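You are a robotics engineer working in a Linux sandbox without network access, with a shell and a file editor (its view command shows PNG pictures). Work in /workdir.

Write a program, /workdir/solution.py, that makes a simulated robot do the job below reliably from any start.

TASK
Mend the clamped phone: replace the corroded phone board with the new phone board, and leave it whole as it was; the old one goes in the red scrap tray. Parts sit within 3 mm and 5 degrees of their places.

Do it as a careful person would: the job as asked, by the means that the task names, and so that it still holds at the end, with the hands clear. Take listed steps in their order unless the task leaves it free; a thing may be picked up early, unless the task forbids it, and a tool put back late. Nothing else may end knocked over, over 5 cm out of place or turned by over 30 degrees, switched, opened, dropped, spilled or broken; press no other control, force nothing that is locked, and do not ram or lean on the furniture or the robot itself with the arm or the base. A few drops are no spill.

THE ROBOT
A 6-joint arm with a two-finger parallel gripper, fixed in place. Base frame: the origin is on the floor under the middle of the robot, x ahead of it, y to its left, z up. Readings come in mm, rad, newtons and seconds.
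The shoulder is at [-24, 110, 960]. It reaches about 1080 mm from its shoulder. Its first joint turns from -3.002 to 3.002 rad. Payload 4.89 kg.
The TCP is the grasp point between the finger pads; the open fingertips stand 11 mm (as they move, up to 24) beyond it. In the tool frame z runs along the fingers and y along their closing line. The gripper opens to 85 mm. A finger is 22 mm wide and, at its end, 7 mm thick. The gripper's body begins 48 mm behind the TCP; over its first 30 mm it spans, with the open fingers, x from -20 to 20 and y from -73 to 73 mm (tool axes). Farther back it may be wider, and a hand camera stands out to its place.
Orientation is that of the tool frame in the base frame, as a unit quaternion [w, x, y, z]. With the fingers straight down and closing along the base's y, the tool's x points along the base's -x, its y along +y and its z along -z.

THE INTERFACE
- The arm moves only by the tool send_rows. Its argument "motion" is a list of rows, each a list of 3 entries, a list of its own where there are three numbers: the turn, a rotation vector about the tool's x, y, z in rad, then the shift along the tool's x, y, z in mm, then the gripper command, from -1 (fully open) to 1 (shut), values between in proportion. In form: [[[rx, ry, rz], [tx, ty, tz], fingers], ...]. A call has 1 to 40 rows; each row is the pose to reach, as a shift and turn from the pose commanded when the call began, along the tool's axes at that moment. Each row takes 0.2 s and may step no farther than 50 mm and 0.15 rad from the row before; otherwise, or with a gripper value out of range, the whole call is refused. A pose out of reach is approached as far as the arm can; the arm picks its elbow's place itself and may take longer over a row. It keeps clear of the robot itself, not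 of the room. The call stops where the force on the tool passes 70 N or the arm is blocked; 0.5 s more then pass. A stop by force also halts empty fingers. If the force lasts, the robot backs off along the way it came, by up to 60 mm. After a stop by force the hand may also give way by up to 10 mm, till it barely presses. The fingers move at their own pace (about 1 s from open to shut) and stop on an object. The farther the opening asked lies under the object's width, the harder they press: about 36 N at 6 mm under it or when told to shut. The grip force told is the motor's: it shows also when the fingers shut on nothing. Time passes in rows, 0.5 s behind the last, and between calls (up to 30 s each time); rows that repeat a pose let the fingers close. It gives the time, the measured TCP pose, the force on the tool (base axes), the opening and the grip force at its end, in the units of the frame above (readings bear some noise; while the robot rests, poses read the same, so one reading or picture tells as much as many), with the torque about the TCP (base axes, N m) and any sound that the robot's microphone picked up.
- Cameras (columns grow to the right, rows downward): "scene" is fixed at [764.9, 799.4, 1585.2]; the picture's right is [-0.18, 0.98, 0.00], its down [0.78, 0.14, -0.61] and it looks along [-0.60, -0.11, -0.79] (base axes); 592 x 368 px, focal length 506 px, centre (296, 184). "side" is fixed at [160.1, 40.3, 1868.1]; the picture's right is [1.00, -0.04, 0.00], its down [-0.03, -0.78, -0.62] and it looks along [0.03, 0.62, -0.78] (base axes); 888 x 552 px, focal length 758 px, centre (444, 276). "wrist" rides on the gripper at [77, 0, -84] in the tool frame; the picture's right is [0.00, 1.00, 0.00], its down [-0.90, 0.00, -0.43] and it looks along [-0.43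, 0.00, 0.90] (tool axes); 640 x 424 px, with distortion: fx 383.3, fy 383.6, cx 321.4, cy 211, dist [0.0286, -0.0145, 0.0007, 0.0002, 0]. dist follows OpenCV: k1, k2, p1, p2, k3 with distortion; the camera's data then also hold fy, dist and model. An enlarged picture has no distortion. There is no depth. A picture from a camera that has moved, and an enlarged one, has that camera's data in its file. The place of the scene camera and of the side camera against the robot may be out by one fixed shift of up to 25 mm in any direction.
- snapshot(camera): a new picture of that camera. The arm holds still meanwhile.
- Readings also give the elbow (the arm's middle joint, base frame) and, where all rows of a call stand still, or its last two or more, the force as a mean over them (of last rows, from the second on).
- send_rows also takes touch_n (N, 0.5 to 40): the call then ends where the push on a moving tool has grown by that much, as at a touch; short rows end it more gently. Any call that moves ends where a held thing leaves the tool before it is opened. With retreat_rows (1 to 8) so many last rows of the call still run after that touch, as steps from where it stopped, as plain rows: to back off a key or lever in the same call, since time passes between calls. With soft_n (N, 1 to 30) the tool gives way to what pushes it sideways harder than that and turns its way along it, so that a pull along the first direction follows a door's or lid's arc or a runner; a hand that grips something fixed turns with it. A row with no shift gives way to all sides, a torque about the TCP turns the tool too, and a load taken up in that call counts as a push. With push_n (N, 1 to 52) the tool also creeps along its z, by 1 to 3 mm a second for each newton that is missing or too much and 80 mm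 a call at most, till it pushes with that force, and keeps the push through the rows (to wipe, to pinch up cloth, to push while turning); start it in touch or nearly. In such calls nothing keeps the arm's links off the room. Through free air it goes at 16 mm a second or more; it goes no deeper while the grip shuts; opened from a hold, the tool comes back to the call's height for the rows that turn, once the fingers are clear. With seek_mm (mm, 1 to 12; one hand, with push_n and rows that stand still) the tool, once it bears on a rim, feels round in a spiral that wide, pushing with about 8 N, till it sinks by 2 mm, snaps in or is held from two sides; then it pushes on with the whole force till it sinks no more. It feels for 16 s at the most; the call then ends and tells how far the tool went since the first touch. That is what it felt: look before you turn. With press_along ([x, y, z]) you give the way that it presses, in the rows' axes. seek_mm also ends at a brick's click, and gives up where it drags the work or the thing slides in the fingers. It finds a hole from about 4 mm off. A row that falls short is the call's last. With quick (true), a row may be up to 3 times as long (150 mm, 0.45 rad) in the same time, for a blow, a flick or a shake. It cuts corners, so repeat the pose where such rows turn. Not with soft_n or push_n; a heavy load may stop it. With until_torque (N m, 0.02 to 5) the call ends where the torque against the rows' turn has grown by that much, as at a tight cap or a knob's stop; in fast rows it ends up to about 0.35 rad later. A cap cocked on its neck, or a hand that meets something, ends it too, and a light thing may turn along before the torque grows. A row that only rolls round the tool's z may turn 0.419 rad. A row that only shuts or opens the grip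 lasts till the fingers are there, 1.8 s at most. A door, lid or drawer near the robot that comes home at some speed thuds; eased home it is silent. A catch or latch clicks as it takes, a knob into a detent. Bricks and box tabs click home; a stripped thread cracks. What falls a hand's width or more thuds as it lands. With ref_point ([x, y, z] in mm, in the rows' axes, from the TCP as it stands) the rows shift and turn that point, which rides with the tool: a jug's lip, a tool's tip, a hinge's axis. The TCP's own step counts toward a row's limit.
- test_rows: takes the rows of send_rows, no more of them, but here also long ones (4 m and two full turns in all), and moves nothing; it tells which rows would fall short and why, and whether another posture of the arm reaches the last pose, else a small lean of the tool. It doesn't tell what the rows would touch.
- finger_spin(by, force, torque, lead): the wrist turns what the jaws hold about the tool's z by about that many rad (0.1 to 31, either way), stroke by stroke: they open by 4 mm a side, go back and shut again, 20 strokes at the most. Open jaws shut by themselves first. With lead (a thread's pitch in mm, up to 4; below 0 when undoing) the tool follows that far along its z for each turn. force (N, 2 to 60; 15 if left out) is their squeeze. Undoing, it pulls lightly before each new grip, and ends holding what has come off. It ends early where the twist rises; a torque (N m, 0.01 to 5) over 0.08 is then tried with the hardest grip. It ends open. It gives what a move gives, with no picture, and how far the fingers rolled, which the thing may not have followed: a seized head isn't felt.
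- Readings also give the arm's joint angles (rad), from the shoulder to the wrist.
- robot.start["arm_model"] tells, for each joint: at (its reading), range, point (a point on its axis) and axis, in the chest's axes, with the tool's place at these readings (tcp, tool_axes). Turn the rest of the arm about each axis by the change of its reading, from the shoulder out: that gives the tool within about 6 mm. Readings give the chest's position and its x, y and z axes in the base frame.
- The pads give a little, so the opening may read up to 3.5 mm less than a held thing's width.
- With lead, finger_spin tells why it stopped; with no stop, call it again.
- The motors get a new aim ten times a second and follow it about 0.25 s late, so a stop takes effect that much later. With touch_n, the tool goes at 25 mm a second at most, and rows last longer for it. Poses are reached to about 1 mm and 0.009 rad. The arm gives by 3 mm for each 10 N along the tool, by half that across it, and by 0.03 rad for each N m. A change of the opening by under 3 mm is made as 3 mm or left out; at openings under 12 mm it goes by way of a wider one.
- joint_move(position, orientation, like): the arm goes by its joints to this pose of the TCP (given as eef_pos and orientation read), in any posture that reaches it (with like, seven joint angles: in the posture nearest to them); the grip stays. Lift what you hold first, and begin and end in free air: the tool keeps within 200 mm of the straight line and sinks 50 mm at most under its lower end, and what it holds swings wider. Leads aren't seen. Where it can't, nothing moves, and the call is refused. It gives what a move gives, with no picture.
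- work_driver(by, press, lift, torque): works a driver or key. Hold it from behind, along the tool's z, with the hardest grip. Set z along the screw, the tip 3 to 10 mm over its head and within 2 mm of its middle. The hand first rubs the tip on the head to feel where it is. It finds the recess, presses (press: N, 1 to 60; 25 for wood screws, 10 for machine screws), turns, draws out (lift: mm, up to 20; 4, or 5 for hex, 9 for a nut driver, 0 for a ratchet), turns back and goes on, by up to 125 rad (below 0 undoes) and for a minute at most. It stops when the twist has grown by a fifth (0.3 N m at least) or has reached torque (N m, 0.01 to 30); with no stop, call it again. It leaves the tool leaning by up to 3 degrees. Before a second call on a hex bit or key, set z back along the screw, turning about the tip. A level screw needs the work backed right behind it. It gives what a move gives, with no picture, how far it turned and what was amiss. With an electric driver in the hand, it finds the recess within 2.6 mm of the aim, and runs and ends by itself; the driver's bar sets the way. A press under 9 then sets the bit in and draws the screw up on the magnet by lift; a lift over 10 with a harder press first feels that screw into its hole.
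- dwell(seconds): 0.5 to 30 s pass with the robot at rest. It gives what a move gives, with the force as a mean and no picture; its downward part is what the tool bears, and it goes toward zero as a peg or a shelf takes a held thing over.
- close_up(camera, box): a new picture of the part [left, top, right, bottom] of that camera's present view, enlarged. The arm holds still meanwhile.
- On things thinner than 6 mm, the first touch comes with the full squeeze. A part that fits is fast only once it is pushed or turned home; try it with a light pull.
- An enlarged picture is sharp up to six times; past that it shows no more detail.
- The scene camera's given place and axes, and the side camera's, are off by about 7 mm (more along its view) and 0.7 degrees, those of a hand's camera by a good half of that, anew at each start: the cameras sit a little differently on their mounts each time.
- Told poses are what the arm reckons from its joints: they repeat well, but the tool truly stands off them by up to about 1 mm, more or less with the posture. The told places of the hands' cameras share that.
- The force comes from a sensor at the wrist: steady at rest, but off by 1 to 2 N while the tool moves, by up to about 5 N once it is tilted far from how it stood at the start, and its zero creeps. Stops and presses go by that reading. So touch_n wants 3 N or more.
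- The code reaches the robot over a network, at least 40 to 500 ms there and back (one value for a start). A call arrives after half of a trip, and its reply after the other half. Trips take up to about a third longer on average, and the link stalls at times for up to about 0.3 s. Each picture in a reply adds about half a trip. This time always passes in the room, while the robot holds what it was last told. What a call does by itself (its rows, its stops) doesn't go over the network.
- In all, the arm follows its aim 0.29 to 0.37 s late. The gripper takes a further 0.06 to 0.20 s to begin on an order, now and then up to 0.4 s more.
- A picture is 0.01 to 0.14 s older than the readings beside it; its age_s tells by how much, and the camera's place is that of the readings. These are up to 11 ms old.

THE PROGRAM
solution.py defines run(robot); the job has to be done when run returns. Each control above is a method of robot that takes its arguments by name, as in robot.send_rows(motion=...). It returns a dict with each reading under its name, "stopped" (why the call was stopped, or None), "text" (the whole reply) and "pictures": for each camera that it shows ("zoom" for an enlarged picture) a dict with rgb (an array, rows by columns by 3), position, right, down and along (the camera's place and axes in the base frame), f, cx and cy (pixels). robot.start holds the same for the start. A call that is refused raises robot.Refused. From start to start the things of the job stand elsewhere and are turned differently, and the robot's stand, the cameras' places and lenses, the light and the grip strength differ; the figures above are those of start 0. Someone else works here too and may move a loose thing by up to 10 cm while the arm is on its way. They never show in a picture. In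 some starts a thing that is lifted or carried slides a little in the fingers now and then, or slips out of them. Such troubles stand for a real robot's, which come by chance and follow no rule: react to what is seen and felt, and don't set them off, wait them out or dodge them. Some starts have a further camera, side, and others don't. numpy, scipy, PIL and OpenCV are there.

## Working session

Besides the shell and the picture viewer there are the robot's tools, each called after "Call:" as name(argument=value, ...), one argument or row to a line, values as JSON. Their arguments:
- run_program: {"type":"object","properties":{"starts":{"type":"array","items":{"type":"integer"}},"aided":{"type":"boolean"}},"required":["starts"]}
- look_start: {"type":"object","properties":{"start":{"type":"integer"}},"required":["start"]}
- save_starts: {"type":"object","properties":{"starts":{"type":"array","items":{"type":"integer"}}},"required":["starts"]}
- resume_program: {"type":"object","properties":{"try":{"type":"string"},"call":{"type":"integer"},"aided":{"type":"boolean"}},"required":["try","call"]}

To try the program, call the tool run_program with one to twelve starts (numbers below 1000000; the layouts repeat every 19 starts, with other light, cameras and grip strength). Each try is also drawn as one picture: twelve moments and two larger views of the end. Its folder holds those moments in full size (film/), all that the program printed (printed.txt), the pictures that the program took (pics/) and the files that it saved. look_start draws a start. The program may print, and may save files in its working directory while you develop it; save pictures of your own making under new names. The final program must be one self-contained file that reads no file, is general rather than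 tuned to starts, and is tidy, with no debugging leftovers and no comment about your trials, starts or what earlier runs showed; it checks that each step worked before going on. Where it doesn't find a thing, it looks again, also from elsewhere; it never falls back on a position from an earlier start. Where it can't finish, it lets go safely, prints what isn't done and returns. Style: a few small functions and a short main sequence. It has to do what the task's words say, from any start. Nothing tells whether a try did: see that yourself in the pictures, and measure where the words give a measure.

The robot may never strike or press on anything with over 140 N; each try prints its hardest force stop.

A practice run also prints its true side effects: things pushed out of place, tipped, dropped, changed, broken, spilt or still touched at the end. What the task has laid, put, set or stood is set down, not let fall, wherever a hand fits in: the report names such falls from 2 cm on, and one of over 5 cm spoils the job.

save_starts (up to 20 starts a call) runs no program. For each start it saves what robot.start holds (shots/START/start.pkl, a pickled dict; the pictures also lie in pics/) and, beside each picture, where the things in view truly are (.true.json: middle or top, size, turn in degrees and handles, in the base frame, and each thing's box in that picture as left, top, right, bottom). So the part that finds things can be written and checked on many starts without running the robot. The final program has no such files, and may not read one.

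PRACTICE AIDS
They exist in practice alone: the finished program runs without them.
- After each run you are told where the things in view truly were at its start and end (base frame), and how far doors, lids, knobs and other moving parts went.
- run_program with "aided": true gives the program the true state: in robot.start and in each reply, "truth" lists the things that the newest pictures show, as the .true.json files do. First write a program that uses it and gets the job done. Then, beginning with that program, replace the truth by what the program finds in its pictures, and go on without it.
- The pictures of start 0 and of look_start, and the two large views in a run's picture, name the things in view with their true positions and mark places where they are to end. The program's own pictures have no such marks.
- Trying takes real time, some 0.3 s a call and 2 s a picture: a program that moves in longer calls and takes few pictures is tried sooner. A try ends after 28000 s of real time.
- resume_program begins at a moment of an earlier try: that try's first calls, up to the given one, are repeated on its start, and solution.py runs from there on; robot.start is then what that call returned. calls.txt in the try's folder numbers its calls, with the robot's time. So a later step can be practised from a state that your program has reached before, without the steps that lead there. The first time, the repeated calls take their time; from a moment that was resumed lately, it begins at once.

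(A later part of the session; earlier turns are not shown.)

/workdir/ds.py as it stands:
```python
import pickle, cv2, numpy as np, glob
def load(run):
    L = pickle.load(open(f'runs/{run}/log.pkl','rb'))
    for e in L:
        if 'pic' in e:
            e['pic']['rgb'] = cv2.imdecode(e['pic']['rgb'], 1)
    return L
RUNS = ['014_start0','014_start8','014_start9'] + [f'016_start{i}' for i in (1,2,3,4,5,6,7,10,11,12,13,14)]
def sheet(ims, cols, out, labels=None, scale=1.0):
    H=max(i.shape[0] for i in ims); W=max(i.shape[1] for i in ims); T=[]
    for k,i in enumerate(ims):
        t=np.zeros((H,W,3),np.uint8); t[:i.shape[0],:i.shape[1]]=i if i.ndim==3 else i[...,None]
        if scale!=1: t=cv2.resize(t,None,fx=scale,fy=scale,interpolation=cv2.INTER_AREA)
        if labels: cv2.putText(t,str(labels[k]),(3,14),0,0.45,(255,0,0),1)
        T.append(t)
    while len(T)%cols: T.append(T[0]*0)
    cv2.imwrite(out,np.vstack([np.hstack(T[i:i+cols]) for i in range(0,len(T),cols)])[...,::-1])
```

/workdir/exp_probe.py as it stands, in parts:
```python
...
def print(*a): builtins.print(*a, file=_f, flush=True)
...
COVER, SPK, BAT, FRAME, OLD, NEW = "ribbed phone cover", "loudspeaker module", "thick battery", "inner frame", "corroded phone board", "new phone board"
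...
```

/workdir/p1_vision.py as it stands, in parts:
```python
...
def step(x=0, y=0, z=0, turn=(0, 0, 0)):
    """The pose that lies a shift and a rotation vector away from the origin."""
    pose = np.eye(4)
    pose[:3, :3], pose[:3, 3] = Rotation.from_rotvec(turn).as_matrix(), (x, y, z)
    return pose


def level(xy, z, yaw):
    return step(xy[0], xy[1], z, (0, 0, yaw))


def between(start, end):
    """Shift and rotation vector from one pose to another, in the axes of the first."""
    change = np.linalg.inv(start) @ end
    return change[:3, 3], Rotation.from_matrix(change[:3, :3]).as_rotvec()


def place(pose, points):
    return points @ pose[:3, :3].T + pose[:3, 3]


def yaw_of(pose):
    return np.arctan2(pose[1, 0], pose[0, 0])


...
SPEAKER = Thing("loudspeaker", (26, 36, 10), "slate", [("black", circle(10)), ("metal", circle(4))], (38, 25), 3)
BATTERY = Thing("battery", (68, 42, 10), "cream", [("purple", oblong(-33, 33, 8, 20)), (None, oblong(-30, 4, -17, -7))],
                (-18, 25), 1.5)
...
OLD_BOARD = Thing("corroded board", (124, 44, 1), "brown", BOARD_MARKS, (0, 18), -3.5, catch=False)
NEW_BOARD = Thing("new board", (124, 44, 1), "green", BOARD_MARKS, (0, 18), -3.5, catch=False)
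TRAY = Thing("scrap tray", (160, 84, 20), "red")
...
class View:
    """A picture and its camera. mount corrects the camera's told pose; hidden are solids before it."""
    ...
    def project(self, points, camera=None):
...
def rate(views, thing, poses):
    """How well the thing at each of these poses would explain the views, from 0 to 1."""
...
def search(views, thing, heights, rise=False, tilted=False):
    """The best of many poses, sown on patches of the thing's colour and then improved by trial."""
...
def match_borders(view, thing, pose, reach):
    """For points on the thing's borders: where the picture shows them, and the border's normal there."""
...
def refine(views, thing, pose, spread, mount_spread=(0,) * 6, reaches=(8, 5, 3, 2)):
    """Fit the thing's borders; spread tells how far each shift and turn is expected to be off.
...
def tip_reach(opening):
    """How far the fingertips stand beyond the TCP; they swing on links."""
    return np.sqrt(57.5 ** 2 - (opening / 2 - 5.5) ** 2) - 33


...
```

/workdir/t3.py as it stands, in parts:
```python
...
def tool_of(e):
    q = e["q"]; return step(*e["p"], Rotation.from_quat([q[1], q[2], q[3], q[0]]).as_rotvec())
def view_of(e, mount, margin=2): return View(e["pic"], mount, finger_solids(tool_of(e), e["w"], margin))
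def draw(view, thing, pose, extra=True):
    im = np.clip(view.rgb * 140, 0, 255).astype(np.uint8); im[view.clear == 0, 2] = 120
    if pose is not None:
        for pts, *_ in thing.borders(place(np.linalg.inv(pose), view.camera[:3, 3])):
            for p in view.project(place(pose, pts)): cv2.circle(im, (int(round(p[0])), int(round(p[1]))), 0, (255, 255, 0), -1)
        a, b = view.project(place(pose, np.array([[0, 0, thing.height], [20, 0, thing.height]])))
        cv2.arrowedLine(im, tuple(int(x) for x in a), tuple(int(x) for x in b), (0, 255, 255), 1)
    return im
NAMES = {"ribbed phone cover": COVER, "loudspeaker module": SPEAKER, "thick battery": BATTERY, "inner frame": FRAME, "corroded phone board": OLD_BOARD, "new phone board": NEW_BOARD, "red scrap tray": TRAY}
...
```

```bash
cd /workdir; grep -h "PROBE\|DROP\|SLID\|NOT\|GAVE\|DONE" runs/019_start1[68]/log.txt | cut -c1-260; grep -A14 TEXT runs/019_start18/log.txt | head -16 | cut -c1-400
```

```text
PROBE new phone board 0 0 0 touch 1.1 at -1.7 -0.5 above 0.7 [0.0, 1.4, 1.2] 4.6  stopped in row 4: it sank and bears again, or is held from two sides; the commanded pose is now the measured one
PROBE new phone board 1.5 0 0 touch 9.9 at 2.8 -3.3 above 5.2 [1.3, 0.8, 0.1] 10.2  stopped in row 4: it sank and bears again, or is held from two sides; the commanded pose is now the measured one
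PROBE new phone board -1.5 0 0 touch 1.7 at -0.5 0.8 above 0.2 [7.5, -3.2, 6.6] 17.3  None
PROBE new phone board 0 1.5 0 touch 8.9 at -1.2 2.1 above 4.0 [-0.6, -0.7, 1.6] 8.0  stopped in row 4: it sank and bears again, or is held from two sides; the commanded pose is now the measured one
PROBE new phone board 0 -1.5 0 touch 5.0 at -1.8 0.1 above 0.2 [-5.3, 5.3, 8.0] 17.7  None
PROBE new phone board 2 2 0 touch 11.8 at 1.9 -0.6 above 4.6 [-0.8, 0.5, 0.8] 6.1  stopped in row 4: it sank and bears again, or is held from two sides; the commanded pose is now the measured one
PROBE new phone board -2 -2 0 touch 9.3 at -2.2 0.7 above 1.5 [0.2, -0.6, 0.1] 7.2  stopped in row 4: it sank and bears again, or is held from two sides; the commanded pose is now the measured one
PROBE new phone board 0 0 1 touch 8.5 at 4.2 -1.1 above 3.8 [0.1, -1.9, 3.0] 11.5  stopped in row 4: it sank and bears again, or is held from two sides; the commanded pose is now the measured one
PROBE new phone board 0 0 -1.5 touch 10.6 at -1.0 0.3 above 0.4 [-0.5, -0.5, 1.0] 8.4  stopped in row 4: it sank and bears again, or is held from two sides; the commanded pose is now the measured one
NOT SEATED {'name': 'new phone board', 'centre': [472.0, 772.0, 776.0], 'size': [124.0, 44.0, 4.0], 'yaw': 45.0, 'tilt': 16, 'foot_top_z': [767.0, 784.0]}
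GAVE UP
PROBE new phone board 0 0 0 touch 0.8 at 0.0 -0.5 above 0.8 [0.1, 0.5, 0.8] 5.0  stopped in row 4: it sank and bears again, or is held from two sides; the commanded pose is now the measured one
PROBE new phone board 1.5 0 0 touch 1.7 at -0.6 -0.1 above 0.4 [-0.8, -0.3, -0.1] 6.2  stopped in row 4: it sank and bears again, or is held from two sides; the commanded pose is now the measured one
PROBE new phone board -1.5 0 0 touch 10.4 at -0.1 0.2 above -0.1 [1.7, -5.6, 5.3] 18.9  None
PROBE new phone board 0 1.5 0 touch 9.0 at -0.3 0.9 above 0.0 [-0.1, -0.4, 0.5] 5.8  stopped in row 4: it sank and bears again, or is held from two sides; the commanded pose is now the measured one
PROBE new phone board 0 -1.5 0 touch 3.9 at 1.0 1.1 above -0.3 [-0.2, -1.4, -0.4] 6.4  stopped in row 4: it sank and bears again, or is held from two sides; the commanded pose is now the measured one
PROBE new phone board 2 2 0 touch 8.6 at -0.5 0.8 above -0.1 [0.1, -0.3, 0.4] 4.0  stopped in row 4: it sank and bears again, or is held from two sides; the commanded pose is now the measured one
PROBE new phone board -2 -2 0 touch 8.7 at -0.3 -0.2 above -0.2 [-0.5, -0.6, 1.7] 4.5  stopped in row 4: it sank and bears again, or is held from two sides; the commanded pose is now the measured one
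PROBE new phone board 0 0 1 touch 6.1 at 0.8 0.2 above -0.2 [-0.2, -1.6, -0.3] 6.4  stopped in row 4: it sank and bears again, or is held from two sides; the commanded pose is now the measured one
PROBE new phone board 0 0 -1.5 touch 8.5 at 0.2 0.4 above -0.2 [-0.5, -1.0, 0.4] 7.7  stopped in row 4: it sank and bears again, or is held from two sides; the commanded pose is now the measured one
PROBE inner frame 0 0 0 touch 0.7 at 0.1 0.2 above -0.7 [-0.2, -0.6, 2.0] 7.6 SNAP stopped in row 4: it sank and bears again, or is held from two sides; the commanded pose is now the measured one
PROBE inner frame 1.5 0 0 touch 2.5 at -0.2 0.0 above -0.5 [0.2, 0.2, -0.4] 6.7 SNAP stopped in row 4: it sank and bears again, or is held from two sides; the commanded pose is now the measured one
PROBE inner frame -1.5 0 0 touch 0.6 at -0.1 0.1 above -0.5 [-0.3, -0.4, 2.8] 7.7 SNAP stopped in row 4: it sank and bears again, or is held from two sides; the commanded pose is now the measured one
PROBE inner frame 0 1.5 0 touch 3.8 at -0.1 0.4 above -0.6 [1.1, -1.5, -0.1] 3.6 SNAP stopped in row 4: it sank and bears again, or is held from two sides; the commanded pose is now the measured one
PROBE inner frame 0 -1.5 0 touch 0.9 at 0.0 0.2 above -0.6 [1.9, -1.3, -1.3] 7.6 SNAP stopped in row 4: it sank and bears again, or is held from two sides; the commanded pose is now the measured one
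PROBE inner frame 2 2 0 touch 4.1 at 0.1 0.4 above -0.7 [-1.0, -0.6, 5.7] 4.3 SNAP stopped in row 4: it sank and bears again, or is held from two sides; the commanded pose is now the measured one
PROBE inner frame -2 -2 0 touch 3.5 at 0.1 0.4 above -0.6 [-0.4, -1.1, 1.8] 3.7 SNAP stopped in row 4: it sank and bears again, or is held from two sides; the commanded pose is now the measured one
PROBE inner frame 0 0 1 touch 1.2 at 0.2 0.2 above -0.6 [-2.4, -4.0, 1.4] 5.8 SNAP stopped in row 4: it sank and bears again, or is held from two sides; the commanded pose is now the measured one
PROBE inner frame 0 0 -1.5 touch 3.6 at -0.1 0.3 above -0.7 [-1.2, -0.3, 4.4] 4.6 SNAP stopped in row 4: it sank and bears again, or is held from two sides; the commanded pose is now the measured one
PROBE thick battery 0 0 0 touch 0.6 at -0.4 0.4 above -0.6 [-0.4, -1.1, 1.8] 7.3 SNAP stopped in row 4: it sank and bears again, or is held from two sides; the commanded pose is now the measured one
PROBE thick battery 1.5 0 0 touch 2.9 at -0.2 0.1 above -0.4 [-0.7, -1.0, 2.1] 5.7 SNAP stopped in row 4: it sank and bears again, or is held from two sides; the commanded pose is now the measured one
PROBE thick battery -1.5 0 0 touch 0.4 at -0.1 0.3 above -0.6 [0.3, -0.6, 1.0] 7.3 SNAP stopped in row 4: it sank and bears again, or is held from two sides; the commanded pose is now the measured one
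PROBE thick battery 0 1.5 0 touch 3.0 at -0.2 0.3 above -0.7 [0.0, -1.3, 2.6] 3.6 SNAP stopped in row 4: it sank and bears again, or is held from two sides; the commanded pose is now the measured one
PROBE thick battery 0 -1.5 0 touch 3.5 at -0.2 0.3 above -0.6 [-0.6, -0.6, 2.4] 4.3 SNAP stopped in row 4: it sank and bears again, or is held from two sides; the commanded pose is now the measured one
PROBE thick battery 2 2 0 touch 3.5 at -0.0 0.4 above -0.9 [-0.2, -0.9, 1.1] 6.4 SNAP stopped in row 4: it sank and bears again, or is held from two sides; the commanded pose is now the measured one
PROBE thick battery -2 -2 0 touch 3.4 at -0.2 0.5 above -0.9 [0.1, -0.9, 1.9] 4.6 SNAP stopped in row 4: it sank and bears again, or is held from two sides; the commanded pose is now the measured one
PROBE thick battery 0 0 1 touch 2.1 at -0.3 0.5 above -0.7 [-0.2, 0.0, 1.2] 6.9 SNAP stopped in row 4: it sank and bears again, or is held from two sides; the commanded pose is now the measured one
PROBE thick battery 0 0 -1.5 touch 2.8 at -0.3 0.3 above -0.9 [0.3, -1.1, 1.0] 4.4 SNAP stopped in row 4: it sank and bears again, or is held from two sides; the commanded pose is now the measured one
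PROBE loudspeaker module 0 0 0 touch 0.6 at 0.8 -0.7 above -0.7 [0.5, -0.2, 0.7] 8.2 SNAP stopped in row 4: it sank and bears again, or is held from two sides; the commanded pose is now the measured one
PROBE loudspeaker module 1.5 0 0 touch 0.8 at 0.2 -0.4 above -0.5 [0.6, -1.1, 1.0] 6.7 SNAP stopped in row 4: it sank and bears again, or is held from two sides; the commanded pose is now the measured one
PROBE loudspeaker module -1.5 0 0 touch 1.7 at 0.9 -0.4 above -0.7 [-0.1, -2.0, 3.1] 7.8 SNAP stopped in row 4: it sank and bears again, or is held from two sides; the commanded pose is now the measured one
PROBE loudspeaker module 0 1.5 0 touch 1.8 at 0.6 -0.4 above -0.8 [-0.6, -1.4, 2.6] 8.9 SNAP stopped in row 4: it sank and bears again, or is held from two sides; the commanded pose is now the measured one
PROBE loudspeaker module 0 -1.5 0 touch 2.5 at 0.5 -0.7 above -0.6 [0.7, 0.7, 0.7] 8.6 SNAP stopped in row 4: it sank and bears again, or is held from two sides; the commanded pose is now the measured one
PROBE loudspeaker module 2 2 0 touch 1.7 at 0.4 -0.6 above -0.8 [1.2, 0.0, -0.2] 6.4 SNAP stopped in row 4: it sank and bears again, or is held from two sides; the commanded pose is now the measured one
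PROBE loudspeaker module -2 -2 0 touch 1.6 at 0.6 0.0 above -0.7 [-1.0, -0.5, 1.9] 8.0 SNAP stopped in row 4: it sank and bears again, or is held from two sides; the commanded pose is now the measured one
PROBE loudspeaker module 0 0 1 touch 0.4 at 0.1 -0.5 above -1.0 [0.5, -1.0, 1.1] 6.3 SNAP stopped in row 4: it sank and bears again, or is held from two sides; the commanded pose is now the measured one
PROBE loudspeaker module 0 0 -1.5 touch 0.4 at 0.2 -0.8 above -1.0 [-0.4, -0.6, 1.5] 9.1 SNAP stopped in row 4: it sank and bears again, or is held from two sides; the commanded pose is now the measured one
PROBE ribbed phone cover 0 0 0 touch 0.1 at 0.2 0.1 above -1.1 [2.1, 0.5, -2.1] 6.1 SNAP stopped in row 4: it sank and bears again, or is held from two sides; the commanded pose is now the measured one
PROBE ribbed phone cover 1.5 0 0 touch 0.3 at 0.5 0.2 above -1.2 [0.0, -1.3, 0.1] 6.9 SNAP stopped in row 4: it sank and bears again, or is held from two sides; the commanded pose is now the measured one
PROBE ribbed phone cover -1.5 0 0 touch 0.7 at 0.2 0.4 above -1.5 [0.2, -0.2, 0.3] 7.8 SNAP stopped in row 4: it sank and bears again, or is held from two sides; the commanded pose is now the measured one
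PROBE ribbed phone cover 0 1.5 0 touch 2.8 at 0.2 0.5 above -1.5 [-0.4, -0.9, 3.7] 3.7 SNAP stopped in row 4: it sank and bears again, or is held from two sides; the commanded pose is now the measured one
PROBE ribbed phone cover 0 -1.5 0 touch 2.6 at 0.1 0.4 above -1.4 [0.2, 0.1, 0.3] 3.5 SNAP stopped in row 4: it sank and bears again, or is held from two sides; the commanded pose is now the measured one
PROBE ribbed phone cover 2 2 0 touch 2.9 at 5.5 0.1 above -2.8 [-0.7, 0.1, 1.3] 13.2  stopped in row 4: it sank and bears again, or is held from two sides; the commanded pose is now the measured one
PROBE ribbed phone cover -2 -2 0 touch 1.7 at -0.1 0.2 above -2.6 [1.9, -1.2, -1.7] 4.3 SNAP stopped in row 4: it sank and bears again, or is held from two sides; the commanded pose is now the measured one
PROBE ribbed phone cover 0 0 1 touch -1.0 at 0.1 0.3 above -3.3 [-0.2, -0.8, 0.4] 7.1 SNAP stopped in row 4: it sank and bears again, or is held from two sides; the commanded pose is now the measured one
PROBE ribbed phone cover 0 0 -1.5 touch -1.0 at 0.0 0.4 above -3.0 [1.8, -0.8, -1.1] 5.8 SNAP stopped in row 4: it sank and bears again, or is held from two sides; the commanded pose is now the measured one
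DONE
TEXT t: 204.5
eef_pos: [677.5, 363.0, 786.3]
orientation: [0.005, 0.003, 1.0, 0.002]
ft_force: [-0.8, -0.3, -0.1]
mean force: [-1.62, -0.16, 7.3]
wrist_torque: [0.06, -0.15, -0.02]
gripper_width: 43.9
grasp_force: 31.7
joint angles: [0.344, 0.757, 0.0, 1.477, 2.246, 1.571, 0.349]
elbow: [333.0, 105.0, 1269.1]
joints allow a turn about the tool's z of: [2.618, -3.316]
the tool went since the first touch: [-1.4, 0.3, -0.1]
chest position: [0.1, -0.0, 960.2]
chest axes: [[1.0, 0.0, 0.0], [0.0, 1.0, 0.0], [0.0, 0.0, 1.0]]
stopped in row 4: it sank and bears again, or is held from two sides; the commanded pose is now the measured one
--
```

```bash
cd /workdir; cat > t6.py <<'E'
from t3 import *
CAL = pickle.load(open("cal2.pkl", "rb"))
H = {COVER: 6.5, SPEAKER: 5, BATTERY: 5, FRAME: 4.2, OLD_BOARD: 2, NEW_BOARD: 2, TRAY: 10}
def agreement(view, thing, pose):
    points, pixels, normals = match_borders(view, thing, pose, 3)
    return np.exp(-0.5 * (((view.project(place(pose, points)) - pixels) * normals).sum(1) / 0.8) ** 2).sum()
def fit_held(view, thing, pose, spread):
    trials = [pose @ step(z=-sag, turn=(0, pitch, 0)) for sag in np.arange(-1, 8.1, 1.5) for pitch in np.linspace(-0.09, 0.09, 7)]
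    trials.sort(key=lambda p: -agreement(view, thing, p))
    return max((refine([view], thing, p, spread, reaches=(5, 3, 2))[0] for p in trials[:4]), key=lambda p: agreement(view, thing, p))
if __name__ == "__main__":
  rows = {}; bad = []
  for r in RUNS:
    L = load(r); mount, Ph = CAL[r]
    for e in L:
        kind, _, name = e["tag"].partition(" ")
        if kind not in ("over",): continue
        th = NAMES[name]; t = [t for t in e["truth"] if t["name"] == name and "centre" in t]
        if not t: continue
        t = t[0]; z = t["centre"][2] - H[th]
        v = view_of(e, mount, 0); v.clear[2:-2, 2:-2] = 1
        tool = tool_of(e); P0 = tool @ step(0, 0, tip_reach(th.width) + max(th.tips, -0.5), (0, np.pi, 0))
        P = fit_held(v, th, P0, (0.5, 0.5, 3, 0.005, 0.05, 0.005))
        d, a = between(P0, P); s = rate([v], th, P[None])[0]
        err = P[2, 3] - z
        rows.setdefault(th.name, []).append([s, agreement(v, th, P), *d, *np.degrees(a), err, abs(np.degrees(a[1])) - t["tilt"]])
        if abs(err) > 1.8 or abs(abs(np.degrees(a[1])) - t["tilt"]) > 2: bad.append((f"{r} {e['tag']} {s:.2f} {err:.1f} {np.degrees(a[1]):.1f} {t['tilt']}", draw(v, th, P)))
  print("score agree dx dy dz rx ry rz errz errtilt")
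  for k, a in sorted(rows.items()):
    a = np.array(a); print(k, len(a)); print("   med", np.median(a, 0)); print("   min", a.min(0)); print("   max", a.max(0))
  for b in bad: print(b[0])
  if bad: sheet([b[1] for b in bad[:9]], 3, "view/a.png", [b[0] for b in bad], 0.8)
E
time python3 t6.py
```

```text
score agree dx dy dz rx ry rz errz errtilt
battery 38
   med [  0.4  139.7    0.35   0.    -0.37   0.01   0.5   -0.04  -0.2    0.5 ]
   min [ 0.32 64.28 -2.08 -0.77 -5.46 -0.03 -2.   -0.42 -3.05 -0.95]
   max [  0.5  155.03   1.45   1.11   1.72   0.12   4.66   0.3    0.64   4.66]
corroded board 19
   med [  0.55 128.37  -0.08   0.08   3.26   0.02   0.05  -0.01   0.15   0.23]
   min [ 0.36 90.99 -1.72 -1.01  2.04 -0.06 -1.27 -0.27 -0.64 -0.93]
   max [  0.63 133.15   1.17   0.84   3.84   0.12   0.53   0.37   0.87   1.27]
cover 37
   med [  0.4  128.8    0.02  -0.05   0.15   0.     0.22  -0.06   0.08   0.31]
   min [ 0.32 91.12 -0.7  -1.16 -7.31 -0.03 -0.68 -0.42 -1.22 -0.68]
   max [  0.47 145.95   1.32   1.01   2.64   0.03   0.91   0.16   1.22   0.91]
inner frame 38
   med [  0.33 138.55  -0.     0.07  -0.66   0.     0.32  -0.07  -0.49   0.32]
   min [ 0.2  84.46 -1.58 -0.85 -6.01 -0.02 -1.18 -0.29 -7.64 -0.88]
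   max [  0.46 170.89   1.51   1.11   4.39   0.1    1.1    0.27   0.67   1.18]
loudspeaker 38
   med [ 0.28 70.05  0.3   0.02 -0.08  0.01  1.48 -0.02 -0.57  1.52]
   min [ 0.04  9.36 -0.2  -0.83 -6.43 -0.04 -6.53 -0.07 -9.95  0.07]
   max [ 0.4  78.53  0.69  0.95  3.97  0.07  5.67  0.02  1.59  6.53]
new board 19
   med [  0.58 118.46  -0.13  -0.08   2.52   0.01   0.02  -0.01  -0.13   0.11]
   min [ 0.42 77.58 -1.61 -0.95 -0.24 -0.02 -1.53 -0.32 -1.46 -0.95]
   max [  0.65 126.92   1.19   0.93   3.62   0.12   0.61   0.15   0.79   1.53]
014_start0 over loudspeaker module 0.27 0.9 4.3 0
014_start0 over loudspeaker module 0.20 1.3 4.8 0
014_start8 over loudspeaker module 0.29 0.3 -2.5 0
014_start9 over loudspeaker module 0.33 -0.5 5.1 0
014_start9 over loudspeaker module 0.17 -1.1 2.6 0
016_start2 over loudspeaker module 0.19 -0.4 2.4 0
016_start4 over loudspeaker module 0.32 -0.6 3.2 0
016_start5 over loudspeaker module 0.26 0.9 5.6 0
016_start5 over loudspeaker module 0.23 -0.9 2.2 0
016_start7 over loudspeaker module 0.33 0.2 2.4 0
016_start10 over loudspeaker module 0.39 0.6 3.6 0
016_start10 over thick battery 0.32 -3.0 -2.0 0
016_start10 over loudspeaker module 0.04 -10.0 -6.5 0
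016_start12 over loudspeaker module 0.27 -2.2 0.3 0
016_start14 over loudspeaker module 0.30 -2.2 1.6 0
016_start14 over thick battery 0.38 -1.3 4.7 0
017_start15 over loudspeaker module 0.38 0.5 2.0 0
017_start16 over loudspeaker module 0.29 0.3 3.0 0
017_start16 over loudspeaker module 0.26 1.6 5.7 0
017_start17 over loudspeaker module 0.28 -2.0 1.2 0
017_start17 over inner frame 0.29 -4.8 0.1 0
017_start17 over loudspeaker module 0.24 -2.1 0.9 0
017_start18 over inner frame 0.24 -7.6 -1.0 0
real	1m14.311s
user	1m13.737s
sys	0m0.424s
```

```bash
cd /workdir; cat > t7.py <<'E'
from t3 import *
import json
for s in range(59):
    S = pickle.load(open(f"shots/{s}/start.pkl", "rb"))
    T = {}
    for f in glob.glob(f"shots/{s}/pics/*.true.json"):
        d = json.load(open(f)); d = d if isinstance(d, list) else d.get("things", d)
        for t in d: T[t["name"]] = t
    if s == 0: print(T)
    c = np.array(T["ribbed phone cover"].get("middle", T["ribbed phone cover"].get("centre")))
    out = []
    for cam, pic in S["pictures"].items():
        v = View(pic); P = search([v], COVER, np.arange(700, 860, 10), True)
        out.append(f"{cam} none" if P is None else f"{cam} {rate([v], COVER, P[None])[0]:.2f} {np.linalg.norm(P[:2,3]-c[:2]):4.0f} z{P[2,3]:.0f} y{np.degrees(yaw_of(P)):4.0f}")
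    print(s, c[:2], np.array(S["eef_pos"]).round(), " | ".join(out))
E
time python3 t7.py
```

```text
{'new phone board': {'name': 'new phone board', 'centre': [248.0, 646.0, 763.0], 'size': [124.0, 44.0, 4.0], 'yaw': 33.0, 'tilt': 0, 'foot_top_z': [761.0, 765.0], 'box': [245, 196, 288, 253]}, 'inner frame': {'name': 'inner frame', 'centre': [329.0, 842.0, 774.0], 'size': [135.0, 56.0, 8.0], 'yaw': 45.0, 'tilt': 0, 'foot_top_z': [770.0, 779.0], 'box': [328, 255, 399, 311]}, 'ribbed phone cover': {'name': 'ribbed phone cover', 'centre': [329.0, 842.0, 781.0], 'size': [135.0, 56.0, 13.0], 'yaw': 45.0, 'tilt': 0, 'foot_top_z': [775.0, 788.0], 'box': [328, 236, 400, 310]}, 'red scrap tray': {'name': 'red scrap tray', 'top': [78.0, 699.0, 754.0], 'size': [152.0, 76.0], 'yaw': 62.0}}
0 [329. 842.] [ 376.  409. 1100.] scene 0.58   13 z796 y  45 | wrist none | side 0.40    8 z773 y  45
1 [329. 771.] [ 522.  254. 1043.] scene 0.55   34 z809 y  45 | wrist none | side 0.52   61 z827 y-135
2 [435. 736.] [ 107.  537. 1071.] scene 0.57   38 z801 y  44 | wrist 0.24   66 z683 y  47 | side 0.55  153 z860 y  46
3 [329. 771.] [ -12.  644. 1010.] scene 0.55   84 z855 y  45 | wrist 0.40    7 z763 y  56 | side 0.51  105 z856 y  44
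4 [329. 842.] [ 376.  211. 1040.] scene 0.55   33 z795 y  45 | wrist 0.02 1057 z748 y 123 | side 0.62   41 z795 y  46
5 [364. 807.] [-145.  499. 1039.] scene 0.54   77 z825 y  45 | wrist none | side 0.59   82 z824 y  46
6 [400. 771.] [ 365.  249. 1055.] scene 0.57   28 z809 y-134 | wrist none | side 0.51   16 z800 y  44
7 [258. 842.] [ 244.  560. 1100.] scene 0.55   46 z801 y  44 | wrist 0.58    9 z774 y  45 | side 0.61   41 z789 y  46
8 [364. 666.] [ 344.  279. 1054.] scene 0.54   94 z847 y  45 | wrist 0.00  200 z749 y-173 | side 0.57   29 z774 y  45
9 [435. 736.] [ 141.  580. 1055.] scene 0.52   31 z776 y-136 | wrist 0.49   10 z771 y-136 | side 0.57   72 z808 y  46
10 [293. 807.] [ 225.  401. 1018.] scene 0.59   17 z788 y  46 | wrist 0.02  181 z863 y 109 | side 0.61   14 z776 y  46
11 [329. 701.] [  67.  588. 1069.] scene 0.55   23 z788 y  45 | wrist 0.60   15 z783 y  44 | side 0.61   64 z800 y  44
12 [293. 665.] [-130.  542. 1011.] scene 0.57   27 z778 y-134 | wrist 0.11   66 z706 y 115 | side 0.54   46 z800 y  45
13 [364. 807.] [ -24.  453. 1000.] scene 0.56   55 z799 y  46 | wrist 0.01   84 z763 y 133 | side 0.56   64 z812 y  47
14 [364. 736.] [ 506.  234. 1082.] scene 0.52   30 z802 y  45 | wrist none | side 0.57   54 z800 y  46
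15 [364. 736.] [-148.  432. 1043.] scene 0.53   63 z853 y  44 | wrist 0.01  175 z729 y 115 | side 0.51   75 z857 y  47
16 [470. 772.] [-120.  593. 1079.] scene 0.55   56 z810 y-134 | wrist none | side 0.59   35 z793 y  44
17 [293. 736.] [ 220.  587. 1084.] scene 0.62   15 z782 y  44 | wrist 0.61    5 z774 y  46 | side 0.60    7 z760 y  45
18 [678. 363.] [ 321.  327. 1000.] scene 0.54   68 z810 y 180 | wrist 0.30   70 z698 y  65 | side 0.58   57 z799 y  -0
19 [329. 842.] [ 232.  390. 1093.] scene 0.52   21 z778 y  45 | wrist 0.04  335 z762 y-103 | side 0.53  113 z826 y  46
20 [329. 771.] [ -44.  497. 1075.] scene 0.60   21 z785 y  45 | wrist 0.00  164 z726 y  48 | side 0.56   79 z833 y  46
21 [435. 736.] [ 262.  454. 1097.] scene 0.54   48 z790 y-135 | wrist 0.63    2 z772 y  45 | side 0.56   83 z817 y  46
22 [328. 772.] [ -64.  561. 1082.] scene 0.53   90 z837 y  45 | wrist 0.32   89 z691 y  45 | side 0.52   65 z846 y  43
23 [329. 842.] [-241.  506. 1019.] scene 0.57   28 z808 y-135 | wrist 0.06  376 z825 y -60 | side 0.56   13 z788 y  45
24 [364. 807.] [289. 406. 995.] scene 0.59    8 z778 y  45 | wrist 0.00  258 z824 y   0 | side 0.57   46 z794 y  44
25 [400. 771.] [ 358.  517. 1018.] scene 0.56   32 z807 y  44 | wrist 0.54   13 z788 y  46 | side 0.59   11 z772 y  44
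26 [258. 842.] [ 535.  323. 1030.] scene 0.55   30 z786 y  45 | wrist 0.05  746 z683 y 152 | side 0.54   75 z855 y  45
27 [364. 666.] [ 401.  500. 1004.] scene 0.58   51 z800 y-136 | wrist 0.45    6 z766 y  46 | side 0.58   19 z777 y  45
28 [435. 736.] [ -90.  500. 1034.] scene 0.49   11 z794 y  45 | wrist 0.08  316 z707 y 152 | side 0.55   37 z794 y  46
29 [293. 807.] [-190.  402. 1060.] scene 0.53   27 z764 y  46 | wrist 0.02  173 z794 y  66 | side 0.62    8 z778 y  44
30 [329. 701.] [ 390.  423. 1064.] scene 0.60    9 z769 y-136 | wrist 0.30   31 z710 y  46 | side 0.59   14 z771 y  44
31 [293. 665.] [-172.  560. 1030.] scene 0.62    8 z785 y  44 | wrist 0.09   66 z694 y-112 | side 0.57   25 z781 y  45
32 [364. 807.] [ 228.  596. 1012.] scene 0.56   30 z790 y  45 | wrist 0.60    2 z772 y  45 | side 0.57   31 z803 y  45
33 [364. 736.] [ 472.  413. 1069.] scene 0.56    3 z758 y  44 | wrist none | side 0.47   33 z800 y  46
34 [364. 736.] [ -92.  485. 1042.] scene 0.57   87 z856 y  45 | wrist 0.18  269 z712 y -67 | side 0.55   64 z844 y  45
35 [470. 772.] [ -30.  604. 1087.] scene 0.59   46 z805 y-134 | wrist 0.19   57 z706 y-135 | side 0.60   47 z817 y  46
36 [293. 736.] [  65.  532. 1070.] scene 0.56   28 z794 y  44 | wrist 0.24   41 z698 y-118 | side 0.66    6 z757 y  45
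37 [678. 363.] [ 383.  318. 1003.] scene 0.58   24 z793 y   1 | wrist 0.53    9 z760 y   1 | side 0.55   72 z806 y  -0
38 [329. 842.] [ 104.  426. 1089.] scene 0.59    6 z746 y  44 | wrist 0.19   59 z700 y  46 | side 0.53  102 z844 y  44
39 [328. 772.] [ 372.  458. 1065.] scene 0.55   55 z806 y  45 | wrist 0.22   23 z695 y  42 | side 0.57   38 z794 y  44
40 [435. 736.] [ 296.  340. 1029.] scene 0.50  107 z852 y  44 | wrist 0.00  239 z714 y  66 | side 0.36   13 z769 y  45
41 [329. 771.] [  94.  552. 1100.] scene 0.53  103 z862 y  45 | wrist 0.28   28 z712 y  90 | side 0.63   12 z749 y  44
42 [329. 842.] [ 392.  255. 1017.] scene 0.48  118 z842 y  45 | wrist none | side 0.29    2 z760 y  46
43 [364. 807.] [ 249.  406. 1015.] scene 0.56   45 z799 y  46 | wrist 0.01  273 z878 y-159 | side 0.59   10 z772 y  45
44 [400. 771.] [-135.  529. 1056.] scene 0.58   18 z779 y  45 | wrist 0.10  301 z728 y -42 | side 0.58  111 z830 y  46
45 [258. 842.] [ 180.  403. 1001.] scene 0.61   10 z774 y  45 | wrist none | side 0.59   46 z797 y  46
46 [364. 665.] [ 384.  238. 1002.] scene 0.53   84 z849 y  45 | wrist 0.03   99 z683 y -72 | side 0.59   28 z789 y  46
47 [435. 736.] [ 354.  421. 1074.] scene 0.61   16 z777 y  44 | wrist 0.52   23 z801 y  46 | side 0.63   33 z795 y  45
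48 [293. 807.] [ -74.  562. 1048.] scene 0.61    9 z744 y  46 | wrist 0.13  295 z724 y -67 | side 0.55   25 z770 y  45
49 [329. 701.] [-122.  518. 1091.] scene 0.54   48 z822 y  45 | wrist 0.40    8 z766 y  56 | side 0.33    7 z772 y  45
50 [293. 665.] [ 522.  205. 1096.] scene 0.50  124 z821 y  46 | wrist 0.03  782 z686 y-112 | side 0.64   10 z757 y  45
51 [364. 807.] [ 258.  360. 1095.] scene 0.58   43 z793 y  45 | wrist 0.00  175 z701 y -40 | side 0.59   20 z774 y  46
52 [364. 736.] [  -7.  608. 1006.] scene 0.51   48 z798 y-135 | wrist 0.37   68 z696 y-108 | side 0.66   11 z778 y  45
53 [364. 736.] [ 548.  241. 1077.] scene 0.52  123 z846 y  45 | wrist none | side 0.54   80 z871 y  45
54 [470. 771.] [ 193.  434. 1049.] scene 0.58   14 z777 y  44 | wrist 0.53    6 z780 y-135 | side 0.54   46 z798 y  45
55 [293. 736.] [ 283.  401. 1038.] scene 0.59   44 z795 y  44 | wrist 0.16   56 z694 y -44 | side 0.62   12 z765 y  46
56 [678. 363.] [ 334.  356. 1068.] scene 0.59   31 z794 y   0 | wrist 0.59   11 z778 y   0 | side 0.56   27 z791 y  -1
57 [329. 842.] [  56.  551. 1099.] scene 0.59   35 z786 y-136 | wrist 0.38   41 z741 y-135 | side 0.59    4 z755 y  46
58 [328. 772.] [ -25.  561. 1063.] scene 0.54   15 z781 y  44 | wrist 0.32   70 z710 y  47 | side 0.50   80 z825 y  46
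real	1m3.453s
user	1m2.882s
sys	0m0.512s
```

```bash
cd /workdir; grep -n "PROBE new" runs/018_start18/log.txt | cut -c1-120 | head -18; awk '/PROBE new/{c++} c>=1 && c<=4' runs/018_start18/log.txt | cut -c1-200; head -22 runs/018_start18/log.txt | cut -c1-150
```

```text
96:PROBE new phone board 0 0 0 from 0.3 0.1 at 0.2 -0.0 above 0.1 [-0.1, 0.1, 0.4] 
100:PROBE new phone board 1 0 0 from 1.1 -0.4 at 0.7 -0.1 above 4.5 [0.1, -0.8, 0.1] 
104:PROBE new phone board -1 0 0 from -0.6 -0.3 at -0.4 0.6 above 0.3 [-0.8, -1.2, 1.7] 
108:PROBE new phone board 1.7 0 0 from 1.9 0.3 at 2.2 0.4 above 9.0 [0.0, -1.6, 0.6] 
112:PROBE new phone board -1.7 0 0 from -0.8 0.5 at -0.3 0.6 above 3.0 [0.9, -0.2, -0.8] 
116:PROBE new phone board 2.5 0 0 from 2.7 0.5 at 2.5 0.6 above 9.1 [-0.5, -0.8, 1.0] 
120:PROBE new phone board -2.5 0 0 from -2.3 0.9 at -2.1 0.2 above 9.1 [-0.5, -0.8, 0.3] 
124:PROBE new phone board 0 1 0 from 0.6 0.9 at 0.0 0.6 above 0.2 [0.2, -1.0, 0.6] 
128:PROBE new phone board 0 -1 0 from 0.3 -0.9 at 0.0 -1.3 above 9.0 [0.4, -0.8, 0.9] 
132:PROBE new phone board 0 1.7 0 from 0.1 1.2 at -0.4 1.0 above 0.2 [-0.3, -1.3, 0.9] 
136:PROBE new phone board 0 -1.7 0 from -0.1 -2.8 at 0.1 -2.5 above 8.8 [-0.6, -0.1, 0.2] 
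140:PROBE new phone board 0 2.5 0 from 0.1 1.8 at 0.0 1.0 above 2.8 [-0.7, -3.3, 0.1] 
144:PROBE new phone board 0 -2.5 0 from 0.1 -2.6 at 0.3 -2.7 above 9.2 [-0.1, -0.4, 0.4] 
148:PROBE new phone board 0 0 1 from 0.3 -0.2 at 0.5 -0.5 above 8.9 [-0.2, -0.5, 0.6] 
152:PROBE new phone board 0 0 -1 from 0.2 -0.3 at 0.9 -0.4 above 9.0 [-0.9, -0.6, 0.8] 
156:PROBE new phone board 0 0 2 from 0.4 -0.2 at 0.2 -0.5 above 8.8 [-0.9, -0.5, 0.7] 
PROBE new phone board 0 0 0 from 0.3 0.1 at 0.2 -0.0 above 0.1 [-0.1, 0.1, 0.4] 
  go       t=185.9 p=[678.4 363.1 799.7] err=[ 0.3  0.1 -0. ] F=[-0.1, -0.3, -0.6] w=43.9 g=31.6  []
  go       t=187.3 p=[679.2 362.6 799.5] err=[ 0.1 -0.4 -0.2] F=[-0.3, 0.2, -0.2] w=43.9 g=30.9  []
  probe    t=189.3 p=[678.8 362.9 791.2] err=[-0.3 -0.1  7.5] F=[0.1, -0.8, 0.1] w=43.9 g=31.0 stopped in row 6: the force on the tool changed by []
PROBE new phone board 1 0 0 from 1.1 -0.4 at 0.7 -0.1 above 4.5 [0.1, -0.8, 0.1] 
  go       t=190.4 p=[679.  363.1 799.8] err=[-0.1  0.1  0.1] F=[0.0, -0.4, -0.6] w=43.9 g=31.8  []
  go       t=191.7 p=[677.5 362.7 799.6] err=[ 0.4 -0.3 -0.1] F=[0.6, -0.4, -0.4] w=43.9 g=32.0  []
  probe    t=194.2 p=[677.7 363.6 787. ] err=[0.6 0.6 3.3] F=[-0.8, -1.2, 1.7] w=43.9 g=31.1 stopped in row 9: the force on the tool changed by []
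PROBE new phone board -1 0 0 from -0.6 -0.3 at -0.4 0.6 above 0.3 [-0.8, -1.2, 1.7] 
  go       t=195.3 p=[677.9 363.6 799.7] err=[ 0.8  0.6 -0. ] F=[-0.3, -0.7, -0.5] w=43.9 g=31.3  []
  go       t=196.6 p=[680.  363.3 799.7] err=[ 0.2  0.3 -0. ] F=[0.4, -0.8, 0.0] w=43.9 g=31.6  []
  probe    t=198.3 p=[680.3 363.4 795.7] err=[ 0.5  0.4 12. ] F=[0.0, -1.6, 0.6] w=43.9 g=31.2 stopped in row 5: the force on the tool changed by []
PROBE new phone board 1.7 0 0 from 1.9 0.3 at 2.2 0.4 above 9.0 [0.0, -1.6, 0.6] 
  go       t=199.4 p=[680.2 363.7 799.9] err=[0.4 0.6 0.2] F=[0.0, -0.3, -0.3] w=43.9 g=31.8  []
  go       t=200.7 p=[677.3 363.5 799.5] err=[ 0.9  0.5 -0.2] F=[-0.3, -0.5, -0.3] w=43.9 g=31.7  []
  probe    t=202.9 p=[677.8 363.6 789.7] err=[1.4 0.6 6. ] F=[0.9, -0.2, -0.8] w=43.9 g=31.9 stopped in row 7: the force on the tool changed by []
  go       t=2.1 p=[ 320.8  327.4 1080. ] err=[-0.1  0.2  0. ] F=[0.1, -0.1, 0.0] w=85.3 g=0.1  []
  go       t=4.6 p=[ 485.3  259.3 1050. ] err=[ 0.4 -0.3  0. ] F=[-0.4, -0.3, -0.4] w=85.3 g=0.1  []
  go       t=7.7 p=[617.9 362.6 949.8] err=[-0.1 -0.4 -0.2] F=[0.3, -0.8, 0.7] w=85.3 g=0.0  []
  go       t=10.9 p=[638.3 163.  950.1] err=[0.3 0.  0.1] F=[-0.3, 0.0, -0.1] w=85.3 g=0.1  []
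  go       t=14.1 p=[677.2 363.2 900.1] err=[-0.8  0.2  0.1] F=[0.0, -0.7, 0.0] w=85.3 g=0.1  []
  go       t=18.2 p=[678.3 363.  850.6] err=[0.3 0.  0.6] F=[-0.2, -0.4, -0.3] w=85.3 g=0.0  []
  go       t=22.4 p=[678.  363.2 840.1] err=[0.  0.2 0.1] F=[-0.1, 0.2, 0.0] w=85.3 g=0.0  []
  go       t=26.6 p=[677.8 363.2 850.2] err=[-0.2  0.2  0.2] F=[-0.2, -0.4, 0.1] w=85.3 g=0.1  []
  go       t=30.7 p=[638.3 363.  840. ] err=[0.3 0.  0. ] F=[0.5, 0.0, 0.3] w=85.3 g=0.0  []
  go       t=32.5 p=[658.3 362.5 819.9] err=[ 0.3 -0.5 -0.1] F=[-0.4, -0.8, 0.5] w=24.1 g=1.0  []
  topz     t=34.8 p=[658.  362.6 811.2] err=[ 0.  -0.4  6.2] F=[-0.5, -0.7, 0.4] w=15.0 g=0.1 stopped in row 7: the force on the tool changed by []
TOPZ 786.7347931353241
  go       t=36.1 p=[657.6 362.3 834.8] err=[-0.4 -0.6 -0.2] F=[-0.3, -0.8, -0.5] w=15.0 g=0.0  []
  go       t=37.6 p=[678.  363.4 834.9] err=[ 0.   0.4 -0.1] F=[-0.1, -0.6, 0.0] w=85.3 g=0.0  []
  go       t=39.5 p=[678.1 363.5 813.9] err=[ 0.1  0.5 -0.5] F=[0.3, -0.5, 0.0] w=68.3 g=0.0  []
  down     t=41.7 p=[677.8 362.6 796.3] err=[-0.2 -0.4 -0.1] F=[-0.2, -0.2, 0.3] w=68.3 g=0.1  []
  fing0    t=44.1 p=[678.  363.3 796.9] err=[0.  0.4 0.5] F=[-0.4, -0.3, 0.4] w=56.1 g=31.2  []
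  pull     t=46.0 p=[678.2 363.5 808.5] err=[ 0.2  0.5 -0. ] F=[-0.1, -0.8, -1.0] w=56.1 g=31.2  ['heard: pop']
  lift     t=47.5 p=[678.1 363.  814.8] err=[ 0.1  0.  -0.2] F=[-0.3, -0.5, 0.0] w=56.1 g=31.6  []
  carry    t=51.2 p=[727.9  93.2 815.2] err=[-0.1  0.2  0.2] F=[-0.1, -0.9, 0.2] w=56.1 g=31.2  []
   in hand ribbed phone cover [  0.  -0. -16.] 0
  lower    t=53.2 p=[728.   93.4 783.8] err=[ 0.   0.4 -0.2] F=[-0.3, -0.7, -0.6] w=56.1 g=31.2  []
```

```bash
cd /workdir; cat > /tmp/a.py <<'E'
import sys; sys.path.insert(0,'/workdir')
from t3 import *
import json
for s in range(19):
    T = {}
    for f in glob.glob(f"shots/{s}/pics/*.true.json"):
        d = json.load(open(f)); d = d if isinstance(d, list) else d.get("things", d)
        for t in d: T[t["name"]+('c' if 'centre' in t else 't')] = t
    c=T["ribbed phone coverc"]; P=level(c['centre'],0,np.radians(c['yaw'])); I=np.linalg.inv(P)
    o=[]
    for k,t in T.items():
        if 'cover' in k or 'frame' in k or k=='red scrap trayc': continue
        p=place(I,np.array(t.get('centre',t.get('top')))); o.append(f"{k[:10]} ({p[0]:.0f},{p[1]:.0f}) y{(t['yaw']-c['yaw']+180)%360-180:.0f}")
    print(s, 'robot',place(I,np.array([-24,110,0.]))[:2].round(), o)
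E
python3 /tmp/a.py; grep -h -o "stopped in row.*" runs/01[4-9]*/calls.txt | sed 's/[0-9.]\+/N/g' | sort | uniq -c | sort -rn | head; head -5 runs/019_start18/calls.txt
```

```text
0 robot [-767. -268.] ['new phone  (-196,-81) y-12', 'red scrap  (-279,76) y17']
1 robot [-717. -218.] ['new phone  (-136,-127) y-26', 'red scrap  (-269,88) y-26']
2 robot [-767. -118.] ['new phone  (-199,-165) y-3', 'red scrap  (-190,110) y-17', 'phone leaf (-105,300) y-1', 'board rest (-199,-165) y-3']
3 robot [-717. -218.] ['new phone  (-204,-28) y4', 'red scrap  (-214,-224) y20', 'phone leaf (-18,221) y-15']
4 robot [-767. -268.] ['new phone  (-238,-69) y-28', 'red scrap  (-231,75) y-20']
5 robot [-767. -218.] ['new phone  (-146,-117) y23', 'red scrap  (-254,76) y-12']
6 robot [-767. -168.] ['new phone  (-128,-112) y7', 'red scrap  (-166,120) y-17']
7 robot [-717. -318.] ['new phone  (-220,-13) y-25', 'red scrap  (-42,105) y-176']
8 robot [-668. -119.] ['new phone  (-126,-147) y-37', 'red scrap  (-274,63) y-2']
9 robot [-767. -118.] ['new phone  (-139,-142) y7', 'red scrap  (-174,115) y20', 'phone leaf (-157,310) y-4', 'board rest (-139,-142) y7']
10 robot [-717. -269.] ['new phone  (-147,-83) y-17', 'red scrap  (-240,95) y7']
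11 robot [-668. -168.] ['new phone  (-216,-62) y-22', 'red scrap  (-207,73) y-12', 'phone leaf (1,293) y-8']
12 robot [-617. -168.] ['new phone  (-105,-81) y-14', 'red scrap  (-215,59) y6', 'phone leaf (-77,282) y6']
13 robot [-767. -218.] ['new phone  (-159,-121) y-6', 'red scrap  (-192,62) y-11']
14 robot [-717. -168.] ['new phone  (-115,-139) y9', 'red scrap  (-263,69) y3']
15 robot [-717. -168.] ['new phone  (-172,35) y-8', 'red scrap  (-132,-182) y162']
16 robot [-817. -119.] ['new phone  (-133,-103) y-4', 'red scrap  (-213,110) y-163']
17 robot [-667. -218.] ['new phone  (-175,-52) y26', 'red scrap  (-225,85) y-2', 'phone leaf (-25,298) y-2']
18 robot [-702. -253.] ['new phone  (-192,-130) y-10', 'red scrap  (-255,89) y14', 'phone leaf (-90,290) y4']
1 0.2 s snapshot
2 2.1 s send_rows
3 4.6 s send_rows
4 4.9 s snapshot
5 7.7 s send_rows
```

```bash
cd /workdir; grep -rh -o "stopped in row.*" runs/0*/log.txt runs/0*/printed.txt | sed 's/[0-9.]\+/N/g' | awk 'length>70' | sort | uniq -c | sort -rn | head -12 | cut -c1-420; grep -h MOVED runs/01*/log.txt | cut -c1-200
```

```text
     57 stopped in row N: it sank and bears again, or is held from two sides; the commanded pose is now the measured one
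     10 stopped in row N: the force on the tool changed by as much as was asked; the commanded pose now lies on the row's line, as far along as the tool got ["stopped in row N: the force on the tool changed by as much as was asked; the commanded pose now lies on the row's line, as far along as the tool got"]
      6 stopped in row N: the force on the tool changed by as much as was asked; the commanded pose now lies on the ro']
      5 stopped in row N: the force on the tool changed by as much as was asked; the commanded pose now lies on the r']
      1 stopped in row N: the held thing left the tool; the commanded pose is now the measured one']
      1 stopped in row N: the held thing left the tool; the commanded pose is now the measured one t since grasp N
      1 stopped in row N: the force on the tool passed its limit at N N (the readings are from after the stop); the commanded pose is now the measured one t since grasp N
MOVED red scrap tray [78.0, 699.0, 760.0] 62.0 -> [79.0, 699.0, 818.0] 62.0 t 161.9 put corroded phone board
MOVED corroded phone board [79.0, 699.0, 814.0] 62.0 -> [135.0, 682.0, 756.0] 52.0 t 166.2 pre new phone board
MOVED red scrap tray [79.0, 699.0, 818.0] 62.0 -> [130.0, 686.0, 760.0] 53.0 t 166.2 pre new phone board
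MOVED red scrap tray [126.0, 517.0, 760.0] 43.0 -> [127.0, 516.0, 819.0] 43.0 t 140.0 put corroded phone board
MOVED red scrap tray [127.0, 516.0, 819.0] 43.0 -> [183.0, 511.0, 760.0] 35.0 t 144.2 pre new phone board
MOVED red scrap tray [231.0, 694.0, 760.0] 65.0 -> [230.0, 694.0, 819.0] 66.0 t 167.0 put corroded phone board
MOVED red scrap tray [230.0, 694.0, 819.0] 66.0 -> [295.0, 645.0, 769.0] 62.0 t 172.0 pre new phone board
MOVED loudspeaker module [466.0, 584.0, 755.0] 45.0 -> [500.0, 642.0, 755.0] 28.0 t 211.9 pre loudspeaker module
MOVED thick battery [552.0, 668.0, 755.0] 45.0 -> [608.0, 698.0, 755.0] 45.0 t 241.1 dropped thick battery
MOVED new phone board [472.0, 772.0, 776.0] 45.0 -> [479.0, 767.0, 781.0] 45.0 t 324.9 dropped new phone board
```

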